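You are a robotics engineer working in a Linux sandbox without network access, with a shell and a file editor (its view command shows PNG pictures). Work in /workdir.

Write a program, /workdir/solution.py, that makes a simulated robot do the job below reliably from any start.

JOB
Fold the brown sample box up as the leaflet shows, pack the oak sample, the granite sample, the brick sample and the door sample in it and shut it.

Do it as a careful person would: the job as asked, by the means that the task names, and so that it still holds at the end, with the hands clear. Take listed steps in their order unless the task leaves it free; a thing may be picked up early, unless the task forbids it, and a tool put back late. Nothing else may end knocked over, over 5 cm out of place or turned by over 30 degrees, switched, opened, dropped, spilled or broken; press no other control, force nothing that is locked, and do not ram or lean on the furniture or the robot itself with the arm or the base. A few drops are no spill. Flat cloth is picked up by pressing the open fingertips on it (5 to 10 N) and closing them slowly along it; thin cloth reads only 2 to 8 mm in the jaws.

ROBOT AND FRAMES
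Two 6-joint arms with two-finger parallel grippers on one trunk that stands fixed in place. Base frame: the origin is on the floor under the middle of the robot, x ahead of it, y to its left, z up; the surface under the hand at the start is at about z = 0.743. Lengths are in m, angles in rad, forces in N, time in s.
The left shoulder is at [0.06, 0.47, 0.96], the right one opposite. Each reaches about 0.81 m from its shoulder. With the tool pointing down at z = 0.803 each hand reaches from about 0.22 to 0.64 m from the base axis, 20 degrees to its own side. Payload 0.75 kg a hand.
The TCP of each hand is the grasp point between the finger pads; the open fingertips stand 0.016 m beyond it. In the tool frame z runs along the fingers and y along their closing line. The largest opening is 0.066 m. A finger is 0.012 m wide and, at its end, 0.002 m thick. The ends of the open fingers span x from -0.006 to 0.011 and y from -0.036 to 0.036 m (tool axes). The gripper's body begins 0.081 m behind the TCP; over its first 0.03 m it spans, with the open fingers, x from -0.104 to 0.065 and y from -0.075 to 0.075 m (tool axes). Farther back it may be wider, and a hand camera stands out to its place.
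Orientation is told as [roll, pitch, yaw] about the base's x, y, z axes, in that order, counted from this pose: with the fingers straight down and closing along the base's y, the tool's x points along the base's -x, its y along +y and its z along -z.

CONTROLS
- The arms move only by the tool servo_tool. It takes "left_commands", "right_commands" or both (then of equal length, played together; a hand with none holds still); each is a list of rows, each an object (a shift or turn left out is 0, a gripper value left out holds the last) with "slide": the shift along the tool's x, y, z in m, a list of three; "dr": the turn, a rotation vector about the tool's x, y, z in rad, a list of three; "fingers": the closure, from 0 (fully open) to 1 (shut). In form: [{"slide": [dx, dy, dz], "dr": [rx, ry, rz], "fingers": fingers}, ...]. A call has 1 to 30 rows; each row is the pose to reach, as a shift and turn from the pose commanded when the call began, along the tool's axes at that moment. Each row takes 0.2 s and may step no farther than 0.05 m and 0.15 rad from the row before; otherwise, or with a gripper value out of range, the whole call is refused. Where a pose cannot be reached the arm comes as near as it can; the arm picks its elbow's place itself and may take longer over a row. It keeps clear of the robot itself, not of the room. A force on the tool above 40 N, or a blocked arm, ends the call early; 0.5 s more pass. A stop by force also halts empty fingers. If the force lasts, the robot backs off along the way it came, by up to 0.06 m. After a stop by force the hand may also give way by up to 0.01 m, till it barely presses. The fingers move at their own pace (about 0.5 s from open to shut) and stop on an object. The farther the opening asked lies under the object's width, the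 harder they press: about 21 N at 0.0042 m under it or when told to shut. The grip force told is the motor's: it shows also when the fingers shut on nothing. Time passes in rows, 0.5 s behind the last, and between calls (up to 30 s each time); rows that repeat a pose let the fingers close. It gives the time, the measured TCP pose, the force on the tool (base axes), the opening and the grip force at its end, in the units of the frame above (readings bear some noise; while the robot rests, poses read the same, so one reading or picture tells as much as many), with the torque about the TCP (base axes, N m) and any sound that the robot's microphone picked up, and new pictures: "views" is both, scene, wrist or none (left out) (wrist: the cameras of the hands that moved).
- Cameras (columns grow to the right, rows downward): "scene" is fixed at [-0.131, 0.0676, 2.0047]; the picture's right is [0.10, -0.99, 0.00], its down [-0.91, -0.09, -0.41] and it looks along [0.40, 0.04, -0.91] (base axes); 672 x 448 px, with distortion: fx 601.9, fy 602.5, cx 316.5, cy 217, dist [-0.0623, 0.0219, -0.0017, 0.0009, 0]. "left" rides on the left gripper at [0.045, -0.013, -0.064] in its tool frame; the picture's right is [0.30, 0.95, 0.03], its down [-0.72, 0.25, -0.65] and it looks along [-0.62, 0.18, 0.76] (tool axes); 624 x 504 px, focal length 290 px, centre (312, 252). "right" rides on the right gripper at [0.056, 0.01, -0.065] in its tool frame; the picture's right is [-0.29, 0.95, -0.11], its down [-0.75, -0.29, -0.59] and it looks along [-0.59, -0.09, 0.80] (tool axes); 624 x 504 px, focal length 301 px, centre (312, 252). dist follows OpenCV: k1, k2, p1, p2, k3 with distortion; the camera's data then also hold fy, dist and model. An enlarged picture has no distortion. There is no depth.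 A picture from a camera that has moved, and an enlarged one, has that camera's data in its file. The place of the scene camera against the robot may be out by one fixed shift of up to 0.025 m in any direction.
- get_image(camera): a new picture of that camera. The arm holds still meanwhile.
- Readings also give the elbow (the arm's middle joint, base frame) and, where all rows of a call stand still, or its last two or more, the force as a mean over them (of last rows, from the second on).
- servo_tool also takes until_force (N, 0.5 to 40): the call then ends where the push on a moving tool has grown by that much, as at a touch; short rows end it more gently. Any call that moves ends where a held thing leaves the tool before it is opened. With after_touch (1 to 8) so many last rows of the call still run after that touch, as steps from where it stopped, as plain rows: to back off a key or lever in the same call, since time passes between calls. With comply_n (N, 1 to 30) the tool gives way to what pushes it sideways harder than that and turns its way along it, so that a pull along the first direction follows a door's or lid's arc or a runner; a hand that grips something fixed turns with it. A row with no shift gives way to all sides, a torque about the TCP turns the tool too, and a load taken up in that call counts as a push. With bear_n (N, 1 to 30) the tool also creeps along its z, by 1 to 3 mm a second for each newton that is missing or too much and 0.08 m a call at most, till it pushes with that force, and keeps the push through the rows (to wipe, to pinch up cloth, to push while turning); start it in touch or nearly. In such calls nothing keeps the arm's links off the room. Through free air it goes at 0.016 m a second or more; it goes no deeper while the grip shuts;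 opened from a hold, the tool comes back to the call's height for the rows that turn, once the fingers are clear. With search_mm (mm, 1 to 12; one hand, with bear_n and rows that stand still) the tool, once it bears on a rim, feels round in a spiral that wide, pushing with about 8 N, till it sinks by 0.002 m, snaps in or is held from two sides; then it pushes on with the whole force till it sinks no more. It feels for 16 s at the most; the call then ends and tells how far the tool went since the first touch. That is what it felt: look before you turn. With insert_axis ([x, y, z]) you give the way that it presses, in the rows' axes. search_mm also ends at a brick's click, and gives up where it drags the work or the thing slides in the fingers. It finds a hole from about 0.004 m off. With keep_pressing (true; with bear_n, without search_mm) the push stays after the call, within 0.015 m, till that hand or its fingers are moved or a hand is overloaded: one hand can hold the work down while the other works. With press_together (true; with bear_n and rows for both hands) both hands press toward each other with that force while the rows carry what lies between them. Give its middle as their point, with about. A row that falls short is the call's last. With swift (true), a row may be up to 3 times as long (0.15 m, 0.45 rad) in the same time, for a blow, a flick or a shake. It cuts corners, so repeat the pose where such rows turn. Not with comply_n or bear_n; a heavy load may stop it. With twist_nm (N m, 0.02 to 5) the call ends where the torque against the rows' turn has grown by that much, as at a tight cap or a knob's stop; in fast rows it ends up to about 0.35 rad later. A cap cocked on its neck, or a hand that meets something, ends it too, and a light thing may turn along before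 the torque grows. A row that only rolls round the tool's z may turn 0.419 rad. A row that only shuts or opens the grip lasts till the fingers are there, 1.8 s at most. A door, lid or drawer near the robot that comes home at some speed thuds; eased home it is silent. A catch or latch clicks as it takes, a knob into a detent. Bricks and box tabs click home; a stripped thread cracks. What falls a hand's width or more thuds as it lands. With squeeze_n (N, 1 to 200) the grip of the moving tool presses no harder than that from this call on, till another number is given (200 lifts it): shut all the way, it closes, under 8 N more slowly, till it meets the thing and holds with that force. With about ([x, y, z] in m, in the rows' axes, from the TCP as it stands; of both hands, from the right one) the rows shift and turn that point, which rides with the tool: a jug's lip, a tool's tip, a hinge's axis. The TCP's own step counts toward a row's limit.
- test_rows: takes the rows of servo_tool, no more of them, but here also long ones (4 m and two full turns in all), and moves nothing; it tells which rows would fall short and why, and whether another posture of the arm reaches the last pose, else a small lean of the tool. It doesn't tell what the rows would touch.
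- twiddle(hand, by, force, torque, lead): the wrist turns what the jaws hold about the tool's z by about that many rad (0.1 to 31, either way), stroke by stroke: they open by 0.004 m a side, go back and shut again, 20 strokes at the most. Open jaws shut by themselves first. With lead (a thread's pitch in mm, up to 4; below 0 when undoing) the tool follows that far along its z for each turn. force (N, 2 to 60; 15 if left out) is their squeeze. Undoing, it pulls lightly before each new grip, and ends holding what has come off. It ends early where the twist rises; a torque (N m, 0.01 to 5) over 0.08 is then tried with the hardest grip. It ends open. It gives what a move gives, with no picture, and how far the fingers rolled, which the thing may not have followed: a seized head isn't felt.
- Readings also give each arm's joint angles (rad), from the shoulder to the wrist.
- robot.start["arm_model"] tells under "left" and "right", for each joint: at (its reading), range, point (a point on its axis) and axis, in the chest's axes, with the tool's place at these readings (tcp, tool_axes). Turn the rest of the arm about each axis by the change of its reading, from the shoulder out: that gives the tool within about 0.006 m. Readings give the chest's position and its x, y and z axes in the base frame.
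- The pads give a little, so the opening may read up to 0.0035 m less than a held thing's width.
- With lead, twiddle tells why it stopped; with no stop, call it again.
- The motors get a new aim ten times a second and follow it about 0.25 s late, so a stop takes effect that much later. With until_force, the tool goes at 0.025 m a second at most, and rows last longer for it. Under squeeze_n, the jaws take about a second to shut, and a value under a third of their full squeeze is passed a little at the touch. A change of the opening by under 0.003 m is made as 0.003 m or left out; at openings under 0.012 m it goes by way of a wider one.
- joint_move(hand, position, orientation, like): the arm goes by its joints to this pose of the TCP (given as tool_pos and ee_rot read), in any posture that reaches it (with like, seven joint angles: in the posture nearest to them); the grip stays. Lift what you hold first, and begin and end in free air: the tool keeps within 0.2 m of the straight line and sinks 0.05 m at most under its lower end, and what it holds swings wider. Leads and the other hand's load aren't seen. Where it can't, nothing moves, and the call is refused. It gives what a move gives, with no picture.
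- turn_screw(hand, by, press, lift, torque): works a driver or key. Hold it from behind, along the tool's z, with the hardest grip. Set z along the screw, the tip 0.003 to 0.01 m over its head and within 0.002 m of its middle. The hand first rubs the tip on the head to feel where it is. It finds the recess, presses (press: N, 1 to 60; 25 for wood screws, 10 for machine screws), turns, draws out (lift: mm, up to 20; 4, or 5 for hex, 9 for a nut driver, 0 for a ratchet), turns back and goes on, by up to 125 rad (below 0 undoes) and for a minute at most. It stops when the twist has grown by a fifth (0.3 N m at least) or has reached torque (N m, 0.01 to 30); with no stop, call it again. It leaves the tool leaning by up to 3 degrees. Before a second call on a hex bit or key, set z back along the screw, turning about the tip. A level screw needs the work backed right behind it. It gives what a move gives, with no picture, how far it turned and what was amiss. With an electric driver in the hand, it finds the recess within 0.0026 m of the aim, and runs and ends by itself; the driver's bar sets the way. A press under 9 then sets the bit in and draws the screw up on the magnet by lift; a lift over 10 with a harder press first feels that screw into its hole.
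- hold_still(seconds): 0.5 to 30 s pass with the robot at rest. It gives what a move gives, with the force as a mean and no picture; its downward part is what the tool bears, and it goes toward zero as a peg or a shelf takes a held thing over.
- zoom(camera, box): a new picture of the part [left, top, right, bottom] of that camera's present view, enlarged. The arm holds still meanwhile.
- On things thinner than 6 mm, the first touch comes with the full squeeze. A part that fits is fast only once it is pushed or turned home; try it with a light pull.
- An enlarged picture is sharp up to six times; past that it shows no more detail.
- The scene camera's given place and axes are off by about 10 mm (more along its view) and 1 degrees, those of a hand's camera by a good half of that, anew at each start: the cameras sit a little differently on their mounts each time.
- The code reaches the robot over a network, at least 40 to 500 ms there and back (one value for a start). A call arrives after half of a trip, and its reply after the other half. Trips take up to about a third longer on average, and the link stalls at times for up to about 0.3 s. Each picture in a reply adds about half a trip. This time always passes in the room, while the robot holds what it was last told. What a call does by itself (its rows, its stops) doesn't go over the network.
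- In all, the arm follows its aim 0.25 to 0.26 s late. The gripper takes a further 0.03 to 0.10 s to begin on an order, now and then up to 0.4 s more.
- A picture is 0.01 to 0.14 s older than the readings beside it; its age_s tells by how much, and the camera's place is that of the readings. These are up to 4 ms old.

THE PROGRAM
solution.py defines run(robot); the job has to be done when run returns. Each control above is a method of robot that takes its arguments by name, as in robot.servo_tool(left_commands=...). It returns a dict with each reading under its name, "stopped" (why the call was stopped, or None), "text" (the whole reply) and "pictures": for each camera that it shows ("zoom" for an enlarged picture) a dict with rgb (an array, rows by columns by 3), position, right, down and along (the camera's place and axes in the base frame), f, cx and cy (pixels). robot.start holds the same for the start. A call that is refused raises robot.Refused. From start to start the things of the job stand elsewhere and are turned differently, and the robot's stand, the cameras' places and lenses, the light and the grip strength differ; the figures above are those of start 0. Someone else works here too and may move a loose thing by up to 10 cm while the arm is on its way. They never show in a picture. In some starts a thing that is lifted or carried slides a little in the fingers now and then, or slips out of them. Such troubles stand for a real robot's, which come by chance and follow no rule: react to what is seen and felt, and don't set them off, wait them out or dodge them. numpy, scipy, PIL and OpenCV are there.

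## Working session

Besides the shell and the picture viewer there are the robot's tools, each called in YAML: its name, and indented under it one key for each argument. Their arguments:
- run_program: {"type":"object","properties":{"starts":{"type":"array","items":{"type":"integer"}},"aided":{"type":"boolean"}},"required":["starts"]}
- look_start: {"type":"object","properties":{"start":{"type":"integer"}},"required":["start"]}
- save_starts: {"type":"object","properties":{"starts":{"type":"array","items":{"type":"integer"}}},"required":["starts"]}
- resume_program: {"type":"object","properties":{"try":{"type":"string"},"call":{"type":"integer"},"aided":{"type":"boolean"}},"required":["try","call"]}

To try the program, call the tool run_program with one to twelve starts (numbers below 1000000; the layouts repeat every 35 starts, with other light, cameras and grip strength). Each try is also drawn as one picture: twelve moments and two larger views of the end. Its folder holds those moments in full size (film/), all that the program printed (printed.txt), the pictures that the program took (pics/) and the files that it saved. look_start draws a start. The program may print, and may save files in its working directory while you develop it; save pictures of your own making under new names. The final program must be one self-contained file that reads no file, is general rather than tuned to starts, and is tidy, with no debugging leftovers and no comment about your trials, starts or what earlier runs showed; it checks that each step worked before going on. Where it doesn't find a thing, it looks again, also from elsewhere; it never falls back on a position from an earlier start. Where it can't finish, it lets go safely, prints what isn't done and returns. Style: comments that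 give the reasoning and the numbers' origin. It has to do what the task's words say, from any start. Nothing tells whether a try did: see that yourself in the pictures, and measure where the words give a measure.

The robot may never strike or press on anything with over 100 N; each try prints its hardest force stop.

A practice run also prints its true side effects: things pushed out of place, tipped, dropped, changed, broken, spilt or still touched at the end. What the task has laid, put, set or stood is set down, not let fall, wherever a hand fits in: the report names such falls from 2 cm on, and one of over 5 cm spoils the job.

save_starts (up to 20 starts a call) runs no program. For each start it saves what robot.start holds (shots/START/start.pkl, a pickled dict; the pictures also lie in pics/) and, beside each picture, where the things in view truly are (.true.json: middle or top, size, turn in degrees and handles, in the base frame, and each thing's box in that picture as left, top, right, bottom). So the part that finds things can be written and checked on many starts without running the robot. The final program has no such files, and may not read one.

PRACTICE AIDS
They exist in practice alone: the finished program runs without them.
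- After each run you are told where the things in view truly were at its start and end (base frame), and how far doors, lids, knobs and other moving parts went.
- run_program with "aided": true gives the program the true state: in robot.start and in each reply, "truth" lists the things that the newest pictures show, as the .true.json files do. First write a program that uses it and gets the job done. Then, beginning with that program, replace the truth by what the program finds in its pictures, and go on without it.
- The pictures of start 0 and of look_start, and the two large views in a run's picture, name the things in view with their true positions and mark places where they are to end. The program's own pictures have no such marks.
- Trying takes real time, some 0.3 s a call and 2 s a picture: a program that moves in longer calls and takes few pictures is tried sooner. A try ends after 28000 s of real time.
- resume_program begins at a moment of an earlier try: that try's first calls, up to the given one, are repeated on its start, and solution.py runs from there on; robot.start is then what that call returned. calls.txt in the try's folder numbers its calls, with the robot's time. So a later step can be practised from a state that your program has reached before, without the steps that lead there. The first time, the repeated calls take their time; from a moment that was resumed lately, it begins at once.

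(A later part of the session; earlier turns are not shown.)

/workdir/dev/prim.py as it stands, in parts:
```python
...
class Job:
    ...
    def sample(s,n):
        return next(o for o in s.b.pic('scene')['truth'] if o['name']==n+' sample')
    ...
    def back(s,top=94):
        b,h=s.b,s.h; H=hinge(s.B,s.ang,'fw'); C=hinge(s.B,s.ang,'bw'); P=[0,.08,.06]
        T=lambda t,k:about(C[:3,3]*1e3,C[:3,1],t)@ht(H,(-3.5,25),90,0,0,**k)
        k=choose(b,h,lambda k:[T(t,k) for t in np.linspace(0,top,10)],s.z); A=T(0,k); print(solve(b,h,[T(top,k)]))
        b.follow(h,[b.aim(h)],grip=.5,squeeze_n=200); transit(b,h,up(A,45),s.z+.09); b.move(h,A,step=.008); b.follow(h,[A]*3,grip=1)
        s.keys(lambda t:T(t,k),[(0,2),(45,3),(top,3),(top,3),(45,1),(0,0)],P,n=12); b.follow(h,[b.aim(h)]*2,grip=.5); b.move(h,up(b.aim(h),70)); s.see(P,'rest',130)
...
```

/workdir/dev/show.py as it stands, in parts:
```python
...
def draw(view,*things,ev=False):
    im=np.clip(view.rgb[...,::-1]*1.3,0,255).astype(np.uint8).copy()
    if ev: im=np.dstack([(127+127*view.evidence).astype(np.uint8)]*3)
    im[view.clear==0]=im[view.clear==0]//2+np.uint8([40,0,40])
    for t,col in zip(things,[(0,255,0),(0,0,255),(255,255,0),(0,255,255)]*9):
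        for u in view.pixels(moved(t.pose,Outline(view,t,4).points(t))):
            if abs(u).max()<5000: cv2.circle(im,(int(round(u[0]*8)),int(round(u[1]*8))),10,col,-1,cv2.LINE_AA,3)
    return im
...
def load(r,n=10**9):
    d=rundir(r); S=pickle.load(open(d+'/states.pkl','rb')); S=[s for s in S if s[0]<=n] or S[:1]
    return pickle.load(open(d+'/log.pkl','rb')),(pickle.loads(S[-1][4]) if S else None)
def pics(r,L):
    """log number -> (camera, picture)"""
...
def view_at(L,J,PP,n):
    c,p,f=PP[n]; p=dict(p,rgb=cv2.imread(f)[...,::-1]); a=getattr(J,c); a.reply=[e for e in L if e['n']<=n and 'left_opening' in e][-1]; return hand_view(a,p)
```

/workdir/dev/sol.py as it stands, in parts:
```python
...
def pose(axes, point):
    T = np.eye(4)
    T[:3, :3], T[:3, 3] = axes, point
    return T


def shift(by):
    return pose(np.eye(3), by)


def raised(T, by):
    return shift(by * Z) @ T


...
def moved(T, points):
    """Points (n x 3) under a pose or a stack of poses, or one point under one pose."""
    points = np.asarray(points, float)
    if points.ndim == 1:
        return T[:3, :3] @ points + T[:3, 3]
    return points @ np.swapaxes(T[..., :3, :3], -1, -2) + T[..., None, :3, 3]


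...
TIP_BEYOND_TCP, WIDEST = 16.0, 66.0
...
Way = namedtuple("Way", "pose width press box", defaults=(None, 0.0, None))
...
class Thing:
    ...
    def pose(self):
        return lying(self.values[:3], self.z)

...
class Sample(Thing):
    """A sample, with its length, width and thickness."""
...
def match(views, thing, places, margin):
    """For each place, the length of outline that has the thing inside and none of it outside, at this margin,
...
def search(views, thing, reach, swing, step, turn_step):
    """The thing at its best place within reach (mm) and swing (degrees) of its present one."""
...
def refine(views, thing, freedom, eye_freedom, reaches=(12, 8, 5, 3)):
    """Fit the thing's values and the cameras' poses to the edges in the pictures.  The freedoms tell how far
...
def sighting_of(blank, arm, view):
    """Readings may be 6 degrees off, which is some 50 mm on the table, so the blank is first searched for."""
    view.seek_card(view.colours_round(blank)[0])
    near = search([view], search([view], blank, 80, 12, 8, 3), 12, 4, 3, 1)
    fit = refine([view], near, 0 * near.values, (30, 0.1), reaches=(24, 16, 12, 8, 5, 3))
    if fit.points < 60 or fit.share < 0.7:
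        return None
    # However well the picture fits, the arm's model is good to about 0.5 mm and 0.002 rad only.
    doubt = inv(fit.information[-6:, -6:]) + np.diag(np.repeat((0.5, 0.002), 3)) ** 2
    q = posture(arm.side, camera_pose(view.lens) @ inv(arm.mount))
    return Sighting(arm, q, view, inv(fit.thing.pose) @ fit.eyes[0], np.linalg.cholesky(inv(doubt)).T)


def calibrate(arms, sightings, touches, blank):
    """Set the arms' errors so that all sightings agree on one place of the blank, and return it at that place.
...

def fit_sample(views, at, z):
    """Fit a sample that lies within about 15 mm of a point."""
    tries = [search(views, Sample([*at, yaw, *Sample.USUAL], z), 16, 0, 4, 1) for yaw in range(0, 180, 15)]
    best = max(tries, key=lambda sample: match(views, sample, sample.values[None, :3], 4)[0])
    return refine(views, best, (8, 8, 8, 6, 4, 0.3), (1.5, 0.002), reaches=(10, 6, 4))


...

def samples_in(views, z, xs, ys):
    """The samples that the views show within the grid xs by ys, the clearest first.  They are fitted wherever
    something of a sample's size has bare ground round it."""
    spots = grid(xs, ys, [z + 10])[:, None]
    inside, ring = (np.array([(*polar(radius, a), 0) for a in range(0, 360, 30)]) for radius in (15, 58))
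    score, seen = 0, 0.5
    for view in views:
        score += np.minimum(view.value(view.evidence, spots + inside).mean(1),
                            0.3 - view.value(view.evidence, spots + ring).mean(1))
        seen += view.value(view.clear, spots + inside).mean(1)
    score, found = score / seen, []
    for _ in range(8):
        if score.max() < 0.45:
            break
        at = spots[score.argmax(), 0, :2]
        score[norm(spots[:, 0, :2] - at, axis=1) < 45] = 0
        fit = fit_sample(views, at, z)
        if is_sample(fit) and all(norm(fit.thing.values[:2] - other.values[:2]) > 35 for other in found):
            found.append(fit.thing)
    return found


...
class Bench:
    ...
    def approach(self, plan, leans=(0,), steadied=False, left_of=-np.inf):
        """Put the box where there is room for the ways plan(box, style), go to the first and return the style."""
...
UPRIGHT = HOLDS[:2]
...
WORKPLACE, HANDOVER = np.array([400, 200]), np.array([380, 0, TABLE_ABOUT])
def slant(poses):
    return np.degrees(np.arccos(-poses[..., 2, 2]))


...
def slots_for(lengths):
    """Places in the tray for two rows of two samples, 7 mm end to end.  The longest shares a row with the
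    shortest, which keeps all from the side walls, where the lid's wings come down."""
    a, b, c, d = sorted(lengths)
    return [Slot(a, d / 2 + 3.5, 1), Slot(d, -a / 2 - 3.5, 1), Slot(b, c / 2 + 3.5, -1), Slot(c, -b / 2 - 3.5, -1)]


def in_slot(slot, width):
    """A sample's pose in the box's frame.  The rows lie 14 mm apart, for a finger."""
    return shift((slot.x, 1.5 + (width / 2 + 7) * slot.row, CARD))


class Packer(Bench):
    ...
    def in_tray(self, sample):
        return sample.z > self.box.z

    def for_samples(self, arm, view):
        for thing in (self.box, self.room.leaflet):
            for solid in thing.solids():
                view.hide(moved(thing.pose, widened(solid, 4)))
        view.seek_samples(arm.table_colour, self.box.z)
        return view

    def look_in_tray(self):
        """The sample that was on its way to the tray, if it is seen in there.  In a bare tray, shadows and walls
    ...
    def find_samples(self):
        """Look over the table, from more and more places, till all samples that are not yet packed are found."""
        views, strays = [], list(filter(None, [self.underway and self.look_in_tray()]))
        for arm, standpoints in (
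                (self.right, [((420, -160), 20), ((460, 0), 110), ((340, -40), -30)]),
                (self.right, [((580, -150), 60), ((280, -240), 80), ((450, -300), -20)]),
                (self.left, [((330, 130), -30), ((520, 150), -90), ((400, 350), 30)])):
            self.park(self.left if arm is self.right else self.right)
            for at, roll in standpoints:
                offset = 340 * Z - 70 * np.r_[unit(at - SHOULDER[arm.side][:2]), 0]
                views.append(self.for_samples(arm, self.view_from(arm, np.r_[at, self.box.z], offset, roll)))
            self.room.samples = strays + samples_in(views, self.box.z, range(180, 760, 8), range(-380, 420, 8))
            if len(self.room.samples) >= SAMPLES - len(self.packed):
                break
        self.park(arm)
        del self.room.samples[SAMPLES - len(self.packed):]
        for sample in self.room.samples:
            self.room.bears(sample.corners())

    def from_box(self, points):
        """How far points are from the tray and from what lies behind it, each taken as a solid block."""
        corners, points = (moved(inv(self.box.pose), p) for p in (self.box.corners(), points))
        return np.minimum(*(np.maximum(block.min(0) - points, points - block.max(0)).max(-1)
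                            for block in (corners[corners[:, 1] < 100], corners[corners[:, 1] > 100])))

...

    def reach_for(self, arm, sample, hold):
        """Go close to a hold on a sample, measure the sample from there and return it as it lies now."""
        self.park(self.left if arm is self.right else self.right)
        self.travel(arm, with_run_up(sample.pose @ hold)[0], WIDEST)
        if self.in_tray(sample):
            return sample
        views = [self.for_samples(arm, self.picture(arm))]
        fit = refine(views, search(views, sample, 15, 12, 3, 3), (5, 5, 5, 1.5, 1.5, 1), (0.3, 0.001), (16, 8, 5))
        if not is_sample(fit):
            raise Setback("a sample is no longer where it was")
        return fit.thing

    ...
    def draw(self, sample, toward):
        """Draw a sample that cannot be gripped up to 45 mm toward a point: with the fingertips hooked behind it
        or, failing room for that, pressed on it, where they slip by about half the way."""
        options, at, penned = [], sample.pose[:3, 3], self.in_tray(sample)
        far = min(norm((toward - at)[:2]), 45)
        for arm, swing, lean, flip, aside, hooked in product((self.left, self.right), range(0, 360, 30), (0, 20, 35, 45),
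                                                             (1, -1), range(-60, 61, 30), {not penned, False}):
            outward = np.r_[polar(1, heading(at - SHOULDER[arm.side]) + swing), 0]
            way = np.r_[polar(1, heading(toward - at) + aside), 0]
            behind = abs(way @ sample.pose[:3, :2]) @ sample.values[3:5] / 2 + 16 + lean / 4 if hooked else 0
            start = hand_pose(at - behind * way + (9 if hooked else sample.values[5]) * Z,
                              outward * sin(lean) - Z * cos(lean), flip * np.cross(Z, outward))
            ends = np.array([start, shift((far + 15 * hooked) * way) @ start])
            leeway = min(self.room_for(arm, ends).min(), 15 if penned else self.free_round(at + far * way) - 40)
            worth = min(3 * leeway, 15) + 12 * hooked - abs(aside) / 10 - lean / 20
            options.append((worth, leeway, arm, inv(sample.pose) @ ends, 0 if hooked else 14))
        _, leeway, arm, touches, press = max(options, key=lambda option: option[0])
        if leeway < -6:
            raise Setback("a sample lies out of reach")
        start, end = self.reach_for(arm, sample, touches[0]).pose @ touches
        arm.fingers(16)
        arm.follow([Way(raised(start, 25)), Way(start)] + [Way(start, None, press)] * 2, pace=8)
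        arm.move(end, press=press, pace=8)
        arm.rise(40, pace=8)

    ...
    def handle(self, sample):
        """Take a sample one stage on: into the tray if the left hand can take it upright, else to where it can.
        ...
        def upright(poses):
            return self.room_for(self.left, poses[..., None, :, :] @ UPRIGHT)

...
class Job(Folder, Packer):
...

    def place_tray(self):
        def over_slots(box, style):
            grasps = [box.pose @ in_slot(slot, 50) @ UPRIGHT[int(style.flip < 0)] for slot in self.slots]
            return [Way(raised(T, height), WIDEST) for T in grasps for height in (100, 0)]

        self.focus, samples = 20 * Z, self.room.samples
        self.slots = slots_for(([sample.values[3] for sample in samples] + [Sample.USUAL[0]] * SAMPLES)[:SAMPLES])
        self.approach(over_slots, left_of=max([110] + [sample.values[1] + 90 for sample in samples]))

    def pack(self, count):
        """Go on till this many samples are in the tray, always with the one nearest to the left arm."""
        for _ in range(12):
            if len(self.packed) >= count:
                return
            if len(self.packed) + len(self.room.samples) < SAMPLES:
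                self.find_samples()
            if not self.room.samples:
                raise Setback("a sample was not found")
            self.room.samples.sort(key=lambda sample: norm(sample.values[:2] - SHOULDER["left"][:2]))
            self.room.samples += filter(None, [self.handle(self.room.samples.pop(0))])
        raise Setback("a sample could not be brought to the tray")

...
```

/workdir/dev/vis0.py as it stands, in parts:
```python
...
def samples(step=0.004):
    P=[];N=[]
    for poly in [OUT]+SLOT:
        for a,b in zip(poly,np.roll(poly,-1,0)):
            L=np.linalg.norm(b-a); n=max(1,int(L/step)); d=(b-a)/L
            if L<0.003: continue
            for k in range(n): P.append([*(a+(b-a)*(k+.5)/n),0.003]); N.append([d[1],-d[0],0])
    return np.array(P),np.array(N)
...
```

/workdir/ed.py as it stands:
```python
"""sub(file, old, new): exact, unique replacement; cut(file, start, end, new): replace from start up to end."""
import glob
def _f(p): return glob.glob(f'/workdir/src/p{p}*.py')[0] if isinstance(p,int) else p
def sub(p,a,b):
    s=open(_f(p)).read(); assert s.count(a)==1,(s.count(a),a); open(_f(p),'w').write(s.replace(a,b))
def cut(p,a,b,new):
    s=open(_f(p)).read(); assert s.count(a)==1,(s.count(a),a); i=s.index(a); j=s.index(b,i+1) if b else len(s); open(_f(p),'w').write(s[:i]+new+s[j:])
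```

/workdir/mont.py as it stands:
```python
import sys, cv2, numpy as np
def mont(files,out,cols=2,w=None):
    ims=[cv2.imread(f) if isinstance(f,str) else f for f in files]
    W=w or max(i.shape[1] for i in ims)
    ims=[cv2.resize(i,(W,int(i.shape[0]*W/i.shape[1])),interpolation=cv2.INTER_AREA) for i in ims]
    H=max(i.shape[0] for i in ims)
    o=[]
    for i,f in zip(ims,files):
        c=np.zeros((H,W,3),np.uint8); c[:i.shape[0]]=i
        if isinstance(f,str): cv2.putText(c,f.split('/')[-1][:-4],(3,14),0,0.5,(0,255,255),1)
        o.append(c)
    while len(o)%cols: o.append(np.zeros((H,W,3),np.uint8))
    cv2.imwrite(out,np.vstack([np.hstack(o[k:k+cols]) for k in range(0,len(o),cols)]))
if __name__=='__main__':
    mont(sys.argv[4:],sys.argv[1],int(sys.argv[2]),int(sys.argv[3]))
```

View /workdir/tmp/o.png

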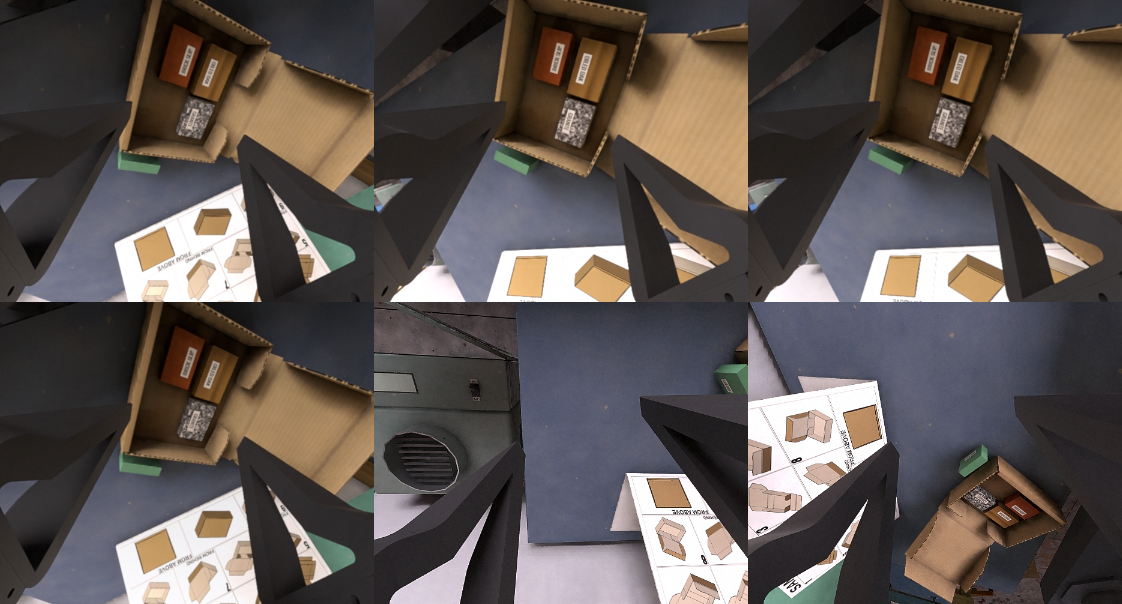

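```bash
cd /workdir && grep -c " carry " runs/0[4-7]*/log.txt | awk -F: '{s+=$2} END {print s}'; grep -B2 "SETBACK in carry" runs/*/log.txt | grep -v SETBACK | cut -c6-150; sed -n '/^class View/,$p' src/p4_vision.py
```

```text
101
075_start0/log.txt-818 2108s    carry right [313.  22. 752.]
075_start0/log.txt-819 2111s     STOP stopped in row 8 (right hand): the held thing left the tool; the commanded pose is now the measured one

076_start2/log.txt-945 2400s    carry left [344. 215. 760.]
076_start2/log.txt-946 2405s     STOP stopped in row 21 (left hand): the held thing left the tool; the commanded pose is now the measured one
class View:
    """A picture and where it was taken.  `evidence` tells for each pixel whether it shows the thing sought (1),
    something else (-1) or nothing of use (0)."""

    def __init__(self, picture, eye):
        self.lens = {key: value for key, value in picture.items() if key != "rgb"}
        self.eye = eye
        # The added 6 grey levels keep the colour of nearly black pixels from being noise.
        self.rgb = cv2.GaussianBlur(np.asarray(picture["rgb"], np.float32), (0, 0), 0.7) + 6
        self.clear = np.pad(np.ones(np.subtract(self.rgb.shape[:2], 4), np.float32), 2)
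        self.evidence = np.zeros_like(self.clear)

    def pixels(self, points):
        P = (points - self.eye[:3, 3]) @ self.eye[:3, :3]
        x, y = (P[..., k] / np.maximum(P[..., 2], 3) for k in (0, 1))
        if self.lens.get("dist") is not None:
            k1, k2, p1, p2, k3 = self.lens["dist"]
            r = np.minimum(x * x + y * y, 2)
            gain = 1 + r * (k1 + r * (k2 + r * k3))
            x, y = x * gain + 2 * p1 * x * y + p2 * (r + 2 * x * x), y * gain + p1 * (r + 2 * y * y) + 2 * p2 * x * y
        f = self.lens["f"]
        return np.stack([self.lens["cx"] + f * x, self.lens["cy"] + self.lens.get("fy", f) * y], -1) - 0.5

    def value(self, image, points):
        """An image's values where the points show; its border stands for everything beyond it."""
        uv = np.clip(self.pixels(points) + 0.5, 0, np.array(image.shape[1::-1]) - 1).astype(int)
        return image[uv[..., 1], uv[..., 0]]

    def covered_by(self, solid):
        return cv2.fillConvexPoly(np.zeros_like(self.clear), cv2.convexHull(self.pixels(solid).astype(np.int32)), 1)

    def hide(self, solid):
        self.clear *= 1 - self.covered_by(solid)

    def rays(self):
        """The direction in which each pixel looks, distortion aside."""
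        rows, columns = np.indices(self.clear.shape) + 0.5
        return np.dstack([columns - self.lens["cx"], rows - self.lens["cy"],
                          np.full(rows.shape, self.lens["f"])]) @ self.eye[:3, :3].T

    def hide_platform(self):
        rays = self.rays()
        reach = (PLATFORM_TOP - self.eye[2, 3]) / np.minimum(rays[..., 2], -1e-3)
        self.clear[self.eye[0, 3] + reach * rays[..., 0] < PLATFORM_FRONT] = 0

    def warmth(self):
        return (self.rgb[..., 0] - self.rgb[..., 2]) / self.rgb.sum(-1)

    def colours_round(self, box):
        """The colours of the card and of the table: the warmest and the coldest that are common near the box."""
        around = moved(box.pose, grid(range(-180, 181, 10), range(-220, 341, 10), [CARD]))
        around = around[self.value(self.clear, around) > 0]
        if len(around) < 100:
            raise Setback("the box is out of sight")
        colours = self.value(self.rgb, around)[np.argsort(self.value(self.warmth(), around))]
        return [np.median(colours[int(a * len(colours)):int(b * len(colours))], 0)
                for a, b in ((0.8, 0.9), (0.02, 0.1))]

    def seek_card(self, card):
        """Card is told by how much redder than blue it is.  In light and shade that stays within 0.03 of its
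        usual value, while floor, paper and table lie 0.12 to 0.3 below it."""
        self.evidence = np.clip((self.warmth() - (card[0] - card[2]) / card.sum() + 0.08) / 0.05, -1, 1) * self.clear

    def seek_samples(self, table, z):
        """Against the table's colour, oak and brick are 0.9 or more redder and the door 0.3 greener, in logarithms
        of the channels' ratios.  The grey granite is told by its speckles, which are under 6 mm wide."""
        def disc(mm):
            size = 2 * int(mm * self.lens["f"] / (self.eye[2, 3] - z) / 2) + 1
            return cv2.getStructuringElement(cv2.MORPH_ELLIPSE, (size, size))

        tint, light = np.log(self.rgb / table), np.log(self.rgb.sum(-1) + 200)  # The 200 tame the grain in shadow.
        speckle = cv2.morphologyEx(light, cv2.MORPH_CLOSE, disc(6)) - cv2.morphologyEx(light, cv2.MORPH_OPEN, disc(6))
        unlike = np.maximum.reduce([tint @ (1, 0, -1) / 0.6, tint @ (-0.5, 1, -0.5) / 0.18, speckle / 0.11])
        unlike = cv2.morphologyEx(unlike.astype(np.float32) * self.clear, cv2.MORPH_CLOSE, disc(12))
        self.evidence = np.clip(2.5 * (unlike - 1), -1, 1) * self.clear


class Outline:
    """Points on the outline that a thing shows to a camera, each bound to the edge on which it lies."""

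    def __init__(self, view, thing, spacing):
        solids, eye = thing.solids(), moved(inv(thing.pose), view.eye[:3, 3])
        corners = np.concatenate(solids)
        # The thing is cast from the camera on the table, which works for corners behind the lens as well.
        cast = eye[:2] + (corners[:, :2] - eye[:2]) * (eye[2] / np.maximum(eye[2] - corners[:, 2:], 5))
        covered, first, found = np.zeros((1600, 1600), np.uint8), 0, []
        for solid in solids:
            hull = first + cv2.convexHull(cast[first:first + len(solid)].astype(np.float32), returnPoints=False)[:, 0]
            cv2.fillConvexPoly(covered, np.round(cast[hull] + 800).astype(np.int32), 1)
            for a, b in zip(hull, np.roll(hull, -1)):
                n = int(min(norm(corners[b] - corners[a]), norm(cast[b] - cast[a])) / spacing + 0.3)
                found += [(a, b, (k + 0.5) / n) for k in range(n)]
            first += len(solid)
        a, b, share = np.array(found).T
        a, b, share = a.astype(int), b.astype(int), share[:, None]
        outward = unit(cast[b] - cast[a]) @ [[0, -1], [1, 0]]
        free = np.ones(len(a), bool)
        for gap in (1.8, 5):  # The slits between panels are narrower than 5 mm and do not count.
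            x, y = np.clip(cast[a] + share * (cast[b] - cast[a]) + gap * outward + 800.5, 0, 1599).astype(int).T
            free &= covered[y, x] == 0
        self.a, self.b, self.share = a[free], b[free], share[free]
        self.outward = np.pad(outward[free], ((0, 0), (0, 1)))

    def points(self, thing):
        corners = np.concatenate(thing.solids())
        return corners[self.a] + self.share * (corners[self.b] - corners[self.a])


def match(views, thing, places, margin):
    """For each place, the length of outline that has the thing inside and none of it outside, at this margin,
    less the length of which that is not so."""
    total = np.zeros(len(places))
    for view in views:
        outline = Outline(view, thing, 1.5 * margin)
        points, step = outline.points(thing), margin * outline.outward
        for k in range(0, len(places), 2000):
            T = lying(places[k:k + 2000], thing.z)
            inside, outside = (view.value(view.evidence, moved(T, points + d)) for d in (-step, step))
            total[k:k + 2000] += 1.5 * margin * np.minimum(inside, -outside).sum(1)
    return total


def search(views, thing, reach, swing, step, turn_step):
    """The thing at its best place within reach (mm) and swing (degrees) of its present one."""
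    def both_ways(most, by):
        return by * np.arange(-round(most / by), round(most / by) + 1)

    places = thing.values[:3] + grid(both_ways(reach, step), both_ways(reach, step), both_ways(swing, turn_step))
    return thing.changed(np.r_[places[match(views, thing, places, step).argmax()], thing.values[3:]])


def edges_near(view, points, outward, reach):
    """Where the evidence falls off within reach (pixels) of each outline point: the pixel, the edge's normal, and
    whether the point is in sight and whether an edge was found."""
    at = view.pixels(points)
    along = unit(view.pixels(points + 0.1 * np.cross(Z, outward)) - at)
    normal = view.pixels(points + 0.1 * outward) - at
    normal = unit(normal - along * (normal * along).sum(1, keepdims=True))
    steps = np.arange(-reach - 3, reach + 3.1, 0.5)
    line = at[:, None] + steps[:, None] * normal[:, None]
    profile, clear = (ndimage.map_coordinates(image, [line[..., 1], line[..., 0]], order=1)
                      for image in (view.evidence, view.clear))
    fall = np.minimum(profile[:, :-12], -profile[:, 12:])
    crosses = (profile[:, 6:-6] > 0) & (profile[:, 7:-5] <= 0)
    best = (fall * crosses * (1 - 0.5 * (steps[6:-6] / reach) ** 2)).argmax(1)
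    each = np.arange(len(best))
    before, after = profile[each, best + 6], profile[each, best + 7]
    offset = steps[best + 6] + 0.5 * np.clip(before / np.maximum(before - after, 1e-6), 0, 1)
    in_sight = clear[:, len(steps) // 2 - 6:len(steps) // 2 + 7].min(1) > 0.5
    return at + offset[:, None] * normal, normal, in_sight, in_sight & ((fall * crosses)[each, best] > 0.25)


Fit = namedtuple("Fit", "thing eyes information points share")


def refine(views, thing, freedom, eye_freedom, reaches=(12, 8, 5, 3)):
    """Fit the thing's values and the cameras' poses to the edges in the pictures.  The freedoms tell how far
    each may well be off.  The result tells how many outline points, and which share of them, lie on an edge."""
    n, eyes = len(thing.values), [view.eye for view in views]
    sigma = np.maximum(np.r_[freedom, np.tile(np.repeat(eye_freedom, 3), len(views))], 1e-6)
    x = np.zeros(len(sigma))
    for reach in reaches:
        now = thing.changed(thing.values + x[:n])
        varied = [now.changed(now.values + 0.01 * e) for e in np.eye(n)]
        slopes, misses, sighted = [], [], 0
        for k, view in enumerate(views):
            own = slice(n + 6 * k, n + 6 * k + 6)
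            view.eye = eyes[k] @ nudge(x[own])
            outline = Outline(view, now, 4)
            points = moved(now.pose, outline.points(now))
            edge, normal, in_sight, found = edges_near(view, points, outline.outward @ now.pose[:3, :3].T, reach)
            at, slope = view.pixels(points), np.zeros((len(points), len(x)))
            for j, other in enumerate(varied):
                slope[:, j] = ((view.pixels(moved(other.pose, outline.points(other))) - at) * normal).sum(1) / 0.01
            for j, e in enumerate(np.eye(6)):
                view.eye = eyes[k] @ nudge(x[own] + 1e-4 * e)
                slope[:, own.start + j] = ((view.pixels(points) - at) * normal).sum(1) / 1e-4
            view.eye = eyes[k]
            slopes.append(slope[found])
            misses.append(((edge - at) * normal).sum(1)[found])
            sighted += in_sight.sum()
        J, miss, step = np.concatenate(slopes), np.concatenate(misses), np.zeros(len(x))
        for scale in np.geomspace(reach, max(0.8, reach / 6), 6):  # Edges of other things lose their weight.
            weight = 1 / (1 + ((miss - J @ step) / scale) ** 2) ** 2
            information = J.T @ (J * weight[:, None]) + np.diag(sigma ** -2)
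            step = np.linalg.solve(information, J.T @ (weight * miss) - x / sigma ** 2)
        x += step
    good = int((abs(miss - J @ step) < 1.5).sum())
    return Fit(thing.changed(thing.values + x[:n]), [eye @ nudge(v) for eye, v in zip(eyes, x[n:].reshape(-1, 6))],
               information, good, good / max(sighted, 1))
```

```bash
cd /workdir && cat > tmp/e.py <<'E'
from ed import *
cut(5,'def fit_sample(','def samples_in','''def fit_sample(views, at, z, size):
    """Fit a sample of about this size that lies within about 15 mm of a point."""
    tries = [search(views, Sample([*at, yaw, *size], z), 16, 0, 4, 1) for yaw in range(0, 180, 15)]
    best = max(tries, key=lambda sample: match(views, sample, sample.values[None, :3], 4)[0])
    return refine(views, best, (8, 8, 8, 6, 4, 0.3), (1.5, 0.002), reaches=(10, 6, 4))


def is_sample(fit):
    """The samples' sizes differ by up to a fifth from the usual ones."""
    size = np.sort(fit.thing.values[3:])[::-1]
    return fit.points >= 25 and fit.share > 0.55 and abs(size / Sample.USUAL - 1)[:2].max() < 0.22


''')
sub(5,'def samples_in(views, z, xs, ys):','def samples_in(views, z, xs, ys, sizes):')
sub(5,'''        fit = fit_sample(views, at, z)
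''','''        fit = max((fit_sample(views, at, z, size) for size in sizes), key=lambda fit: fit.share)
''')
sub(9,'''        views, strays = [], list(filter(None, [self.underway and self.look_in_tray()]))
''','''        views, strays, sizes = [], [], [Sample.USUAL]
        if self.underway:  # It may have slipped into the tray, or have tumbled off a wall onto its edge.
            strays += filter(None, [self.look_in_tray()])
            sizes.append(self.underway.values[[3, 5, 4]])
''')
sub(9,'range(-380, 420, 8))','range(-380, 420, 8), sizes)')
sub(9,'''(9 if hooked else sample.values[5]) * Z,''','''(sample.values[5] - 11.5 * hooked) * Z,''')
sub(9,'''            return None
        if upright(sample.pose).max()''','''            return None
        if not self.in_tray(sample) and self.from_box(sample.pose[:3, 3]) < 40:
            self.room.samples.append(sample)
            self.bring_tray()
            return self.room.samples.clear()  # With the tray out of the way, the sample is to be measured anew.
        if sample.values[5] > sample.values[4]:  # Drawn across by its top, a sample on its edge tips back.
            return self.draw(sample, max(moved(sample.pose, [45 * Y, -45 * Y]), key=self.free_round))
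        if upright(sample.pose).max()''')
cut(9,'    def place_tray(self):','    def pack(self','''    def place_tray(self):
        self.slots = slots_for(([sample.values[3] for sample in self.room.samples] + [Sample.USUAL[0]] * 4)[:4])
        self.bring_tray()

''')
sub(9,'''    def reach_for(self''','''    def bring_tray(self):
        """Slide the tray to where the left hand reaches its free slots, clear of the loose samples."""
        def over_slots(box, style):
            grasps = [box.pose @ in_slot(slot, 50) @ UPRIGHT[int(style.flip < 0)] for slot in self.slots]
            return [Way(raised(T, height), WIDEST) for T in grasps for height in (100, 0)]

        self.focus = 20 * Z
        self.approach(over_slots, left_of=max([110] + [sample.values[1] + 90 for sample in self.room.samples]))

    def reach_for(self''')
E
PYTHONPATH=. python3 tmp/e.py; cat > dev/d.py <<'E'
from show import *
r='076_start2'; L,J=load(r,960); PP=pics(r,L)
V=[J.for_samples(J.right,view_at(L,J,PP,n)) for n in (960,963,966)]
print(J.underway.values)
for size in (Sample.USUAL,J.underway.values[[3,5,4]]):
  for at in ((400,145),(740,-290)):
    f=fit_sample(V,at,J.box.z,size); print(f.thing.values,f.points,f.share,is_sample(f))
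S=samples_in(V,J.box.z,range(180,760,8),range(-380,420,8),[Sample.USUAL,J.underway.values[[3,5,4]]]); print([s.values for s in S])
J.look=lambda:None; J.hover=lambda w:None
def slide(p): print('slide',J.box.values[:3],p); J.box.values[:3]=p
J.slide_to=slide; J.room.samples=[]
J.handle(S[0])
def rf(arm,s,h): print(arm.side,h[:3,3],slant(h)); raise SystemExit
J.reach_for=rf; t=time.time()
try: J.handle(S[0])
except SystemExit: print(time.time()-t)
for r,n in (('076_start15',752),('075_start18',816),('075_start5',10**9)):
    L,J=load(r,n); s=min(J.room.samples,key=lambda s:s.values[0]); J.room.samples.remove(s); print(s.values)
    J.reach_for=rf
    try: J.draw(s,HANDOVER)
    except (SystemExit,Setback) as e: print(e)
E
./py dev/d.py
```

```text
[390.   60.   30.   65.1  44.9  20.4]
[395.6 152.2  46.6  66.8  45.   20.5] 53 0.6625 True
[ 738.5 -288.8  153.    67.5   32.4   20.5] 42 0.7 False
[404.9 142.6  46.   65.2  19.   45. ] 106 0.9814814814814815 True
[ 733.3 -287.2  153.9   64.2   30.2   45. ] 49 0.7313432835820896 True
[array([404.9, 142.7,  46. ,  65.2,  19. ,  45. ]), array([ 755. , -296.6,  156.1,   64.3,   31.2,   45. ])]
slide [333.4 260.7 -40. ] [335. 380. -40.]
left [ 0.  25.5 33.5] 0.0
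2.6073341369628906
[ 239.7 -122.8   97.2   71.4   46.4   20.5]
right [-35.7  53.    9. ] 34.999999999999986

[ 228.2 -154.1   76.3   63.7   45.    20.5]
right [-56.8  33.9   9. ] 45.0

[230.5 120.8 145.1  69.2  43.1  20.5]
left [ 0.  -0.  20.5] 0.0
```

```bash
cd /workdir && cat > tmp/e.py <<'E'
from ed import *
cut(5,'def is_sample(','def samples_in','''def is_sample(fit):
    """The samples' sizes differ by up to a fifth from the usual ones, their thickness by up to a third."""
    unusual = abs(np.sort(fit.thing.values[3:])[::-1] / Sample.USUAL - 1)
    return fit.points >= 25 and fit.share > 0.55 and all(unusual < (0.22, 0.22, 0.33))


''')
sub(9,'''            ends = np.array([start, shift((far + 15 * hooked) * way) @ start])
''','''            ends = np.array([raised(start, 22), start, shift((far + 15 * hooked) * way) @ start])
''')
sub(9,'''        start, end = self.reach_for(arm, sample, touches[0]).pose @ touches
''','''        above, start, end = self.reach_for(arm, sample, touches[1]).pose @ touches
''')
sub(9,'Way(raised(start, 25)), Way(start)]','Way(above), Way(start)]')
E
PYTHONPATH=. python3 tmp/e.py; ./py dev/d.py | tail -12; cat solution.py
```

```text
slide [333.4 260.7 -40. ] [335. 380. -40.]
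left [ 0.  25.5 33.5] 0.0
2.4919750690460205
[ 239.7 -122.8   97.2   71.4   46.4   20.5]
right [-56.8  27.7   9. ] 19.999999999999993

[ 228.2 -154.1   76.3   63.7   45.    20.5]
right [-53.2   0.8   9. ] 19.999999999999993

[230.5 120.8 145.1  69.2  43.1  20.5]
left [ 0.  -0.  20.5] 0.0

import sys; sys.path.insert(0,'/workdir/dev')
import sol, harness
run=harness.main(sol)
```

run_program:
  starts: [5,7,9,10,11,12,13,14,15,17,18,19]
  aided: true

```text
start 5: the program ran to its end; ended at 2571 s after 983 calls; force stops 1, the hardest at 40 N; side effects: none; picture: runs/077_start5/film.png
truly, at the start (base frame, m): brown sample box middle [0.272, 0.373, 0.741], turned 15.0 degrees; oak sample middle [0.224, 0.11, 0.751], turned -34.0 degrees; brown sample box inside top [0.271, 0.374, 0.743], turned 15.0 degrees; granite sample middle [0.481, 0.004, 0.749], turned -130.0 degrees; brick sample middle [0.347, 0.022, 0.75], turned 6.0 degrees; door sample middle [0.418, 0.178, 0.749], turned -130.0 degrees; brown sample box right side middle [0.392, 0.405, 0.741], turned to 0.0 degrees (shut 90.0, open 0.0); brown sample box back wall middle [0.244, 0.478, 0.741], turned to -0.0 degrees (shut 90.0, open 0.0); brown sample box inner wall middle [0.316, 0.208, 0.741], turned to -0.0 degrees (shut 90.0, open 0.0); brown sample box right back ear middle [0.364, 0.509, 0.741], turned to 0.0 degrees (shut 90.0, open 0.0); brown sample box front wall middle [0.3, 0.267, 0.741], turned to -0.0 degrees (shut 90.0, open 0.0); brown sample box right front ear middle [0.42, 0.301, 0.741], turned to -0.0 degrees (shut 90.0, open 0.0); brown sample box wall top middle [0.308, 0.237, 0.741], turned to -0.0 degrees (shut 90.0, open 0.0); leaflet middle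 [0.599, 0.392, 0.872], turned -74.0 degrees; brown sample box lid middle [0.217, 0.578, 0.741], turned to 0.0 degrees (shut 90.0, open 0.0); brown sample box right lid wing middle [0.325, 0.611, 0.741], turned to 0.0 degrees (shut 90.0, open 0.0)
truly, at the end (base frame, m): brown sample box back wall middle [0.357, 0.388, 0.769], turned to 87.8 degrees (shut 90.0, open 0.0); brown sample box lid middle [0.377, 0.315, 0.793], turned to 94.4 degrees (shut 90.0, open 0.0); brown sample box left lid wing middle [0.29, 0.288, 0.772], turned to 94.3 degrees (shut 90.0, open 0.0); brown sample box left side middle [0.285, 0.282, 0.769], turned to 89.7 degrees (shut 90.0, open 0.0); brown sample box right lid wing middle [0.464, 0.336, 0.772], turned to 96.6 degrees (shut 90.0, open 0.0); brown sample box wall top middle [0.4, 0.232, 0.797], turned to 81.9 degrees (shut 90.0, open 0.0); brown sample box right side middle [0.472, 0.334, 0.769], turned to 89.7 degrees (shut 90.0, open 0.0); brown sample box lid flap middle [0.397, 0.241, 0.767], turned to 85.5 degrees (shut 90.0, open 0.0); brown sample box inner wall middle [0.399, 0.236, 0.77], turned to 97.3 degrees (shut 90.0, open 0.0); brown sample box front wall middle [0.4, 0.229, 0.769], turned to 89.5 degrees (shut 90.0, open 0.0); leaflet middle [0.599, 0.392, 0.872], turned -74.0 degrees; air scrubber switch middle [0.475, -0.198, 0.612], turned to -0.0 degrees (shut 0.0, open 50.0)
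truly, parts that move: brown sample box right side turns from 90 (shut) to 0 (open) degrees: 0 at the start, 0 to 146.4 on the way, 89.7 at the end; brown sample box back wall turns from 90 (shut) to 0 (open) degrees: -0 at the start, -7.7 to 90.7 on the way, 87.8 at the end; brown sample box inner wall turns from 90 (shut) to 0 (open) degrees: -0 at the start, -0 to 109 on the way, 97.3 at the end; brown sample box right back ear turns from 90 (shut) to 0 (open) degrees: 0 at the start, -24.1 to 147.2 on the way, 89.5 at the end; brown sample box front wall turns from 90 (shut) to 0 (open) degrees: -0 at the start, -0.4 to 90.6 on the way, 89.5 at the end; brown sample box right front ear turns from 90 (shut) to 0 (open) degrees: -0 at the start, -23.8 to 141.7 on the way, 89.6 at the end; brown sample box wall top turns from 90 (shut) to 0 (open) degrees: -0 at the start, -0 to 97.6 on the way, 81.9 at the end; brown sample box lid turns from 90 (shut) to 0 (open) degrees: 0 at the start, -3.7 to 94.5 on the way, 94.4 at the end

start 7: the program ran to its end; ended at 2170 s after 878 calls; force stops 0; side effects: none; picture: runs/077_start7/film.png
truly, at the start (base frame, m): brown sample box middle [0.439, 0.31, 0.739], turned 7.0 degrees; oak sample middle [0.417, -0.06, 0.748], turned -166.0 degrees; brown sample box inside top [0.438, 0.312, 0.74], turned 7.0 degrees; granite sample middle [0.258, -0.12, 0.748], turned -95.0 degrees; brick sample middle [0.321, -0.037, 0.747], turned 161.0 degrees; door sample middle [0.562, -0.124, 0.747], turned 103.0 degrees; brown sample box front wall middle [0.453, 0.202, 0.739], turned to -0.0 degrees (shut 90.0, open 0.0); brown sample box left side middle [0.315, 0.294, 0.739], turned to 0.0 degrees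 (shut 90.0, open 0.0); brown sample box wall top middle [0.457, 0.171, 0.739], turned to -0.0 degrees (shut 90.0, open 0.0); brown sample box left front ear middle [0.33, 0.187, 0.739], turned to -0.0 degrees (shut 90.0, open 0.0); brown sample box inner wall middle [0.461, 0.141, 0.739], turned to -0.0 degrees (shut 90.0, open 0.0); brown sample box back wall middle [0.424, 0.418, 0.739], turned to -0.0 degrees (shut 90.0, open 0.0); brown sample box left back ear middle [0.302, 0.401, 0.739], turned to 0.0 degrees (shut 90.0, open 0.0); brown sample box right side middle [0.562, 0.326, 0.739], turned to 0.0 degrees (shut 90.0, open 0.0); brown sample box right front ear middle [0.576, 0.22, 0.739], turned to -0.0 degrees (shut 90.0, open 0.0); brown sample box right back ear middle [0.548, 0.433, 0.739], turned to 0.0 degrees (shut 90.0, open 0.0)
truly, at the end (base frame, m): brown sample box middle [0.412, 0.236, 0.739], turned -18.0 degrees; oak sample middle [0.417, -0.06, 0.748], turned -166.0 degrees; brown sample box inside top [0.413, 0.238, 0.74], turned -18.0 degrees; granite sample middle [0.258, -0.12, 0.748], turned -95.0 degrees; brick sample middle [0.439, 0.2, 0.75], turned 162.0 degrees; door sample middle [0.562, -0.124, 0.747], turned 103.0 degrees; brown sample box wall top middle [0.388, 0.161, 0.795], turned to 82.2 degrees (shut 90.0, open 0.0); brown sample box front wall middle [0.387, 0.158, 0.767], turned to 89.5 degrees (shut 90.0, open 0.0); air scrubber switch middle [0.394, -0.347, 0.61], turned to -0.0 degrees (shut 0.0, open 50.0); brown sample box right side middle [0.504, 0.207, 0.767], turned to 89.1 degrees (shut 90.0, open 0.0); brown sample box left back ear middle [0.372, 0.333, 0.767], turned to 87.2 degrees (shut 90.0, open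 0.0)
truly, parts that move: brown sample box front wall turns from 90 (shut) to 0 (open) degrees: -0 at the start, -0.2 to 90.6 on the way, 89.5 at the end; brown sample box left side turns from 90 (shut) to 0 (open) degrees: 0 at the start, 0 to 145.1 on the way, 88.9 at the end; brown sample box wall top turns from 90 (shut) to 0 (open) degrees: -0 at the start, -0 to 97.4 on the way, 82.2 at the end; brown sample box left front ear turns from 90 (shut) to 0 (open) degrees: -0 at the start, -8.4 to 140.5 on the way, 89.6 at the end; brown sample box inner wall turns from 90 (shut) to 0 (open) degrees: -0 at the start, -0 to 108.8 on the way, 97 at the end; brown sample box back wall turns from 90 (shut) to 0 (open) degrees: -0 at the start, -1.9 to 90.7 on the way, 35.5 at the end; brown sample box left back ear turns from 90 (shut) to 0 (open) degrees: 0 at the start, -20.5 to 149.1 on the way, 87.2 at the end; brown sample box right side turns from 90 (shut) to 0 (open) degrees: 0 at the start, 0 to 145.5 on the way, 89.1 at the end

start 9: the program ran to its end; ended at 2701 s after 1001 calls; force stops 0; side effects: none; picture: runs/077_start9/film.png
truly, at the start (base frame, m): brown sample box middle [0.374, 0.169, 0.739], turned 12.0 degrees; oak sample middle [0.455, -0.081, 0.749], turned -154.0 degrees; brown sample box inside top [0.374, 0.17, 0.74], turned 12.0 degrees; granite sample middle [0.353, -0.097, 0.747], turned -83.0 degrees; brick sample middle [0.376, -0.216, 0.747], turned 25.0 degrees; door sample middle [0.602, -0.145, 0.746], turned 61.0 degrees; brown sample box inner wall middle [0.41, 0.002, 0.739], turned to -0.0 degrees (shut 90.0, open 0.0); brown sample box wall top middle [0.404, 0.032, 0.739], turned to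 -0.0 degrees (shut 90.0, open 0.0); brown sample box left front ear middle [0.276, 0.038, 0.739], turned to -0.0 degrees (shut 90.0, open 0.0); brown sample box front wall middle [0.397, 0.062, 0.739], turned to -0.0 degrees (shut 90.0, open 0.0); brown sample box left side middle [0.253, 0.143, 0.739], turned to 0.0 degrees (shut 90.0, open 0.0); brown sample box back wall middle [0.352, 0.276, 0.739], turned to -0.0 degrees (shut 90.0, open 0.0); brown sample box left back ear middle [0.231, 0.248, 0.739], turned to 0.0 degrees (shut 90.0, open 0.0); brown sample box right front ear middle [0.518, 0.089, 0.739], turned to -0.0 degrees (shut 90.0, open 0.0); brown sample box right side middle [0.496, 0.195, 0.739], turned to 0.0 degrees (shut 90.0, open 0.0); brown sample box right back ear middle [0.473, 0.3, 0.739], turned to 0.0 degrees (shut 90.0, open 0.0)
truly, at the end (base frame, m): brown sample box left back ear middle [0.29, 0.32, 0.767], turned to 89.5 degrees (shut 90.0, open 0.0); brown sample box back wall middle [0.353, 0.343, 0.767], turned to 87.8 degrees (shut 90.0, open 0.0); brown sample box lid middle [0.375, 0.27, 0.791], turned to 94.3 degrees (shut 90.0, open 0.0); brown sample box left lid wing middle [0.29, 0.242, 0.77], turned to 97.1 degrees (shut 90.0, open 0.0); brown sample box left side middle [0.284, 0.236, 0.767], turned to 89.7 degrees (shut 90.0, open 0.0); brown sample box right side middle [0.469, 0.29, 0.767], turned to 89.7 degrees (shut 90.0, open 0.0); brown sample box wall top middle [0.399, 0.188, 0.795], turned to 82.3 degrees (shut 90.0, open 0.0); brown sample box lid flap middle [0.396, 0.196, 0.765], turned to 85.5 degrees (shut 90.0, open 0.0); brown sample box inner wall middle [0.398, 0.192, 0.768], turned to 96.9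 degrees (shut 90.0, open 0.0); brown sample box front wall middle [0.4, 0.185, 0.767], turned to 89.5 degrees (shut 90.0, open 0.0); air scrubber switch middle [0.507, -0.42, 0.61], turned to -0.0 degrees (shut 0.0, open 50.0)
truly, parts that move: brown sample box inner wall turns from 90 (shut) to 0 (open) degrees: -0 at the start, -0.1 to 108.7 on the way, 96.9 at the end; brown sample box wall top turns from 90 (shut) to 0 (open) degrees: -0 at the start, -0 to 97.4 on the way, 82.3 at the end; brown sample box left front ear turns from 90 (shut) to 0 (open) degrees: -0 at the start, -18.1 to 142.2 on the way, 89.6 at the end; brown sample box front wall turns from 90 (shut) to 0 (open) degrees: -0 at the start, -0.2 to 91.3 on the way, 89.5 at the end; brown sample box left side turns from 90 (shut) to 0 (open) degrees: 0 at the start, 0 to 144.2 on the way, 89.7 at the end; brown sample box back wall turns from 90 (shut) to 0 (open) degrees: -0 at the start, -2 to 90.6 on the way, 87.8 at the end; brown sample box left back ear turns from 90 (shut) to 0 (open) degrees: 0 at the start, -18.3 to 148.4 on the way, 89.5 at the end; brown sample box right front ear turns from 90 (shut) to 0 (open) degrees: -0 at the start, -23.5 to 139.8 on the way, 89.6 at the end

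start 10: the program ran to its end; ended at 2343 s after 853 calls; force stops 0; side effects: none; picture: runs/077_start10/film.png
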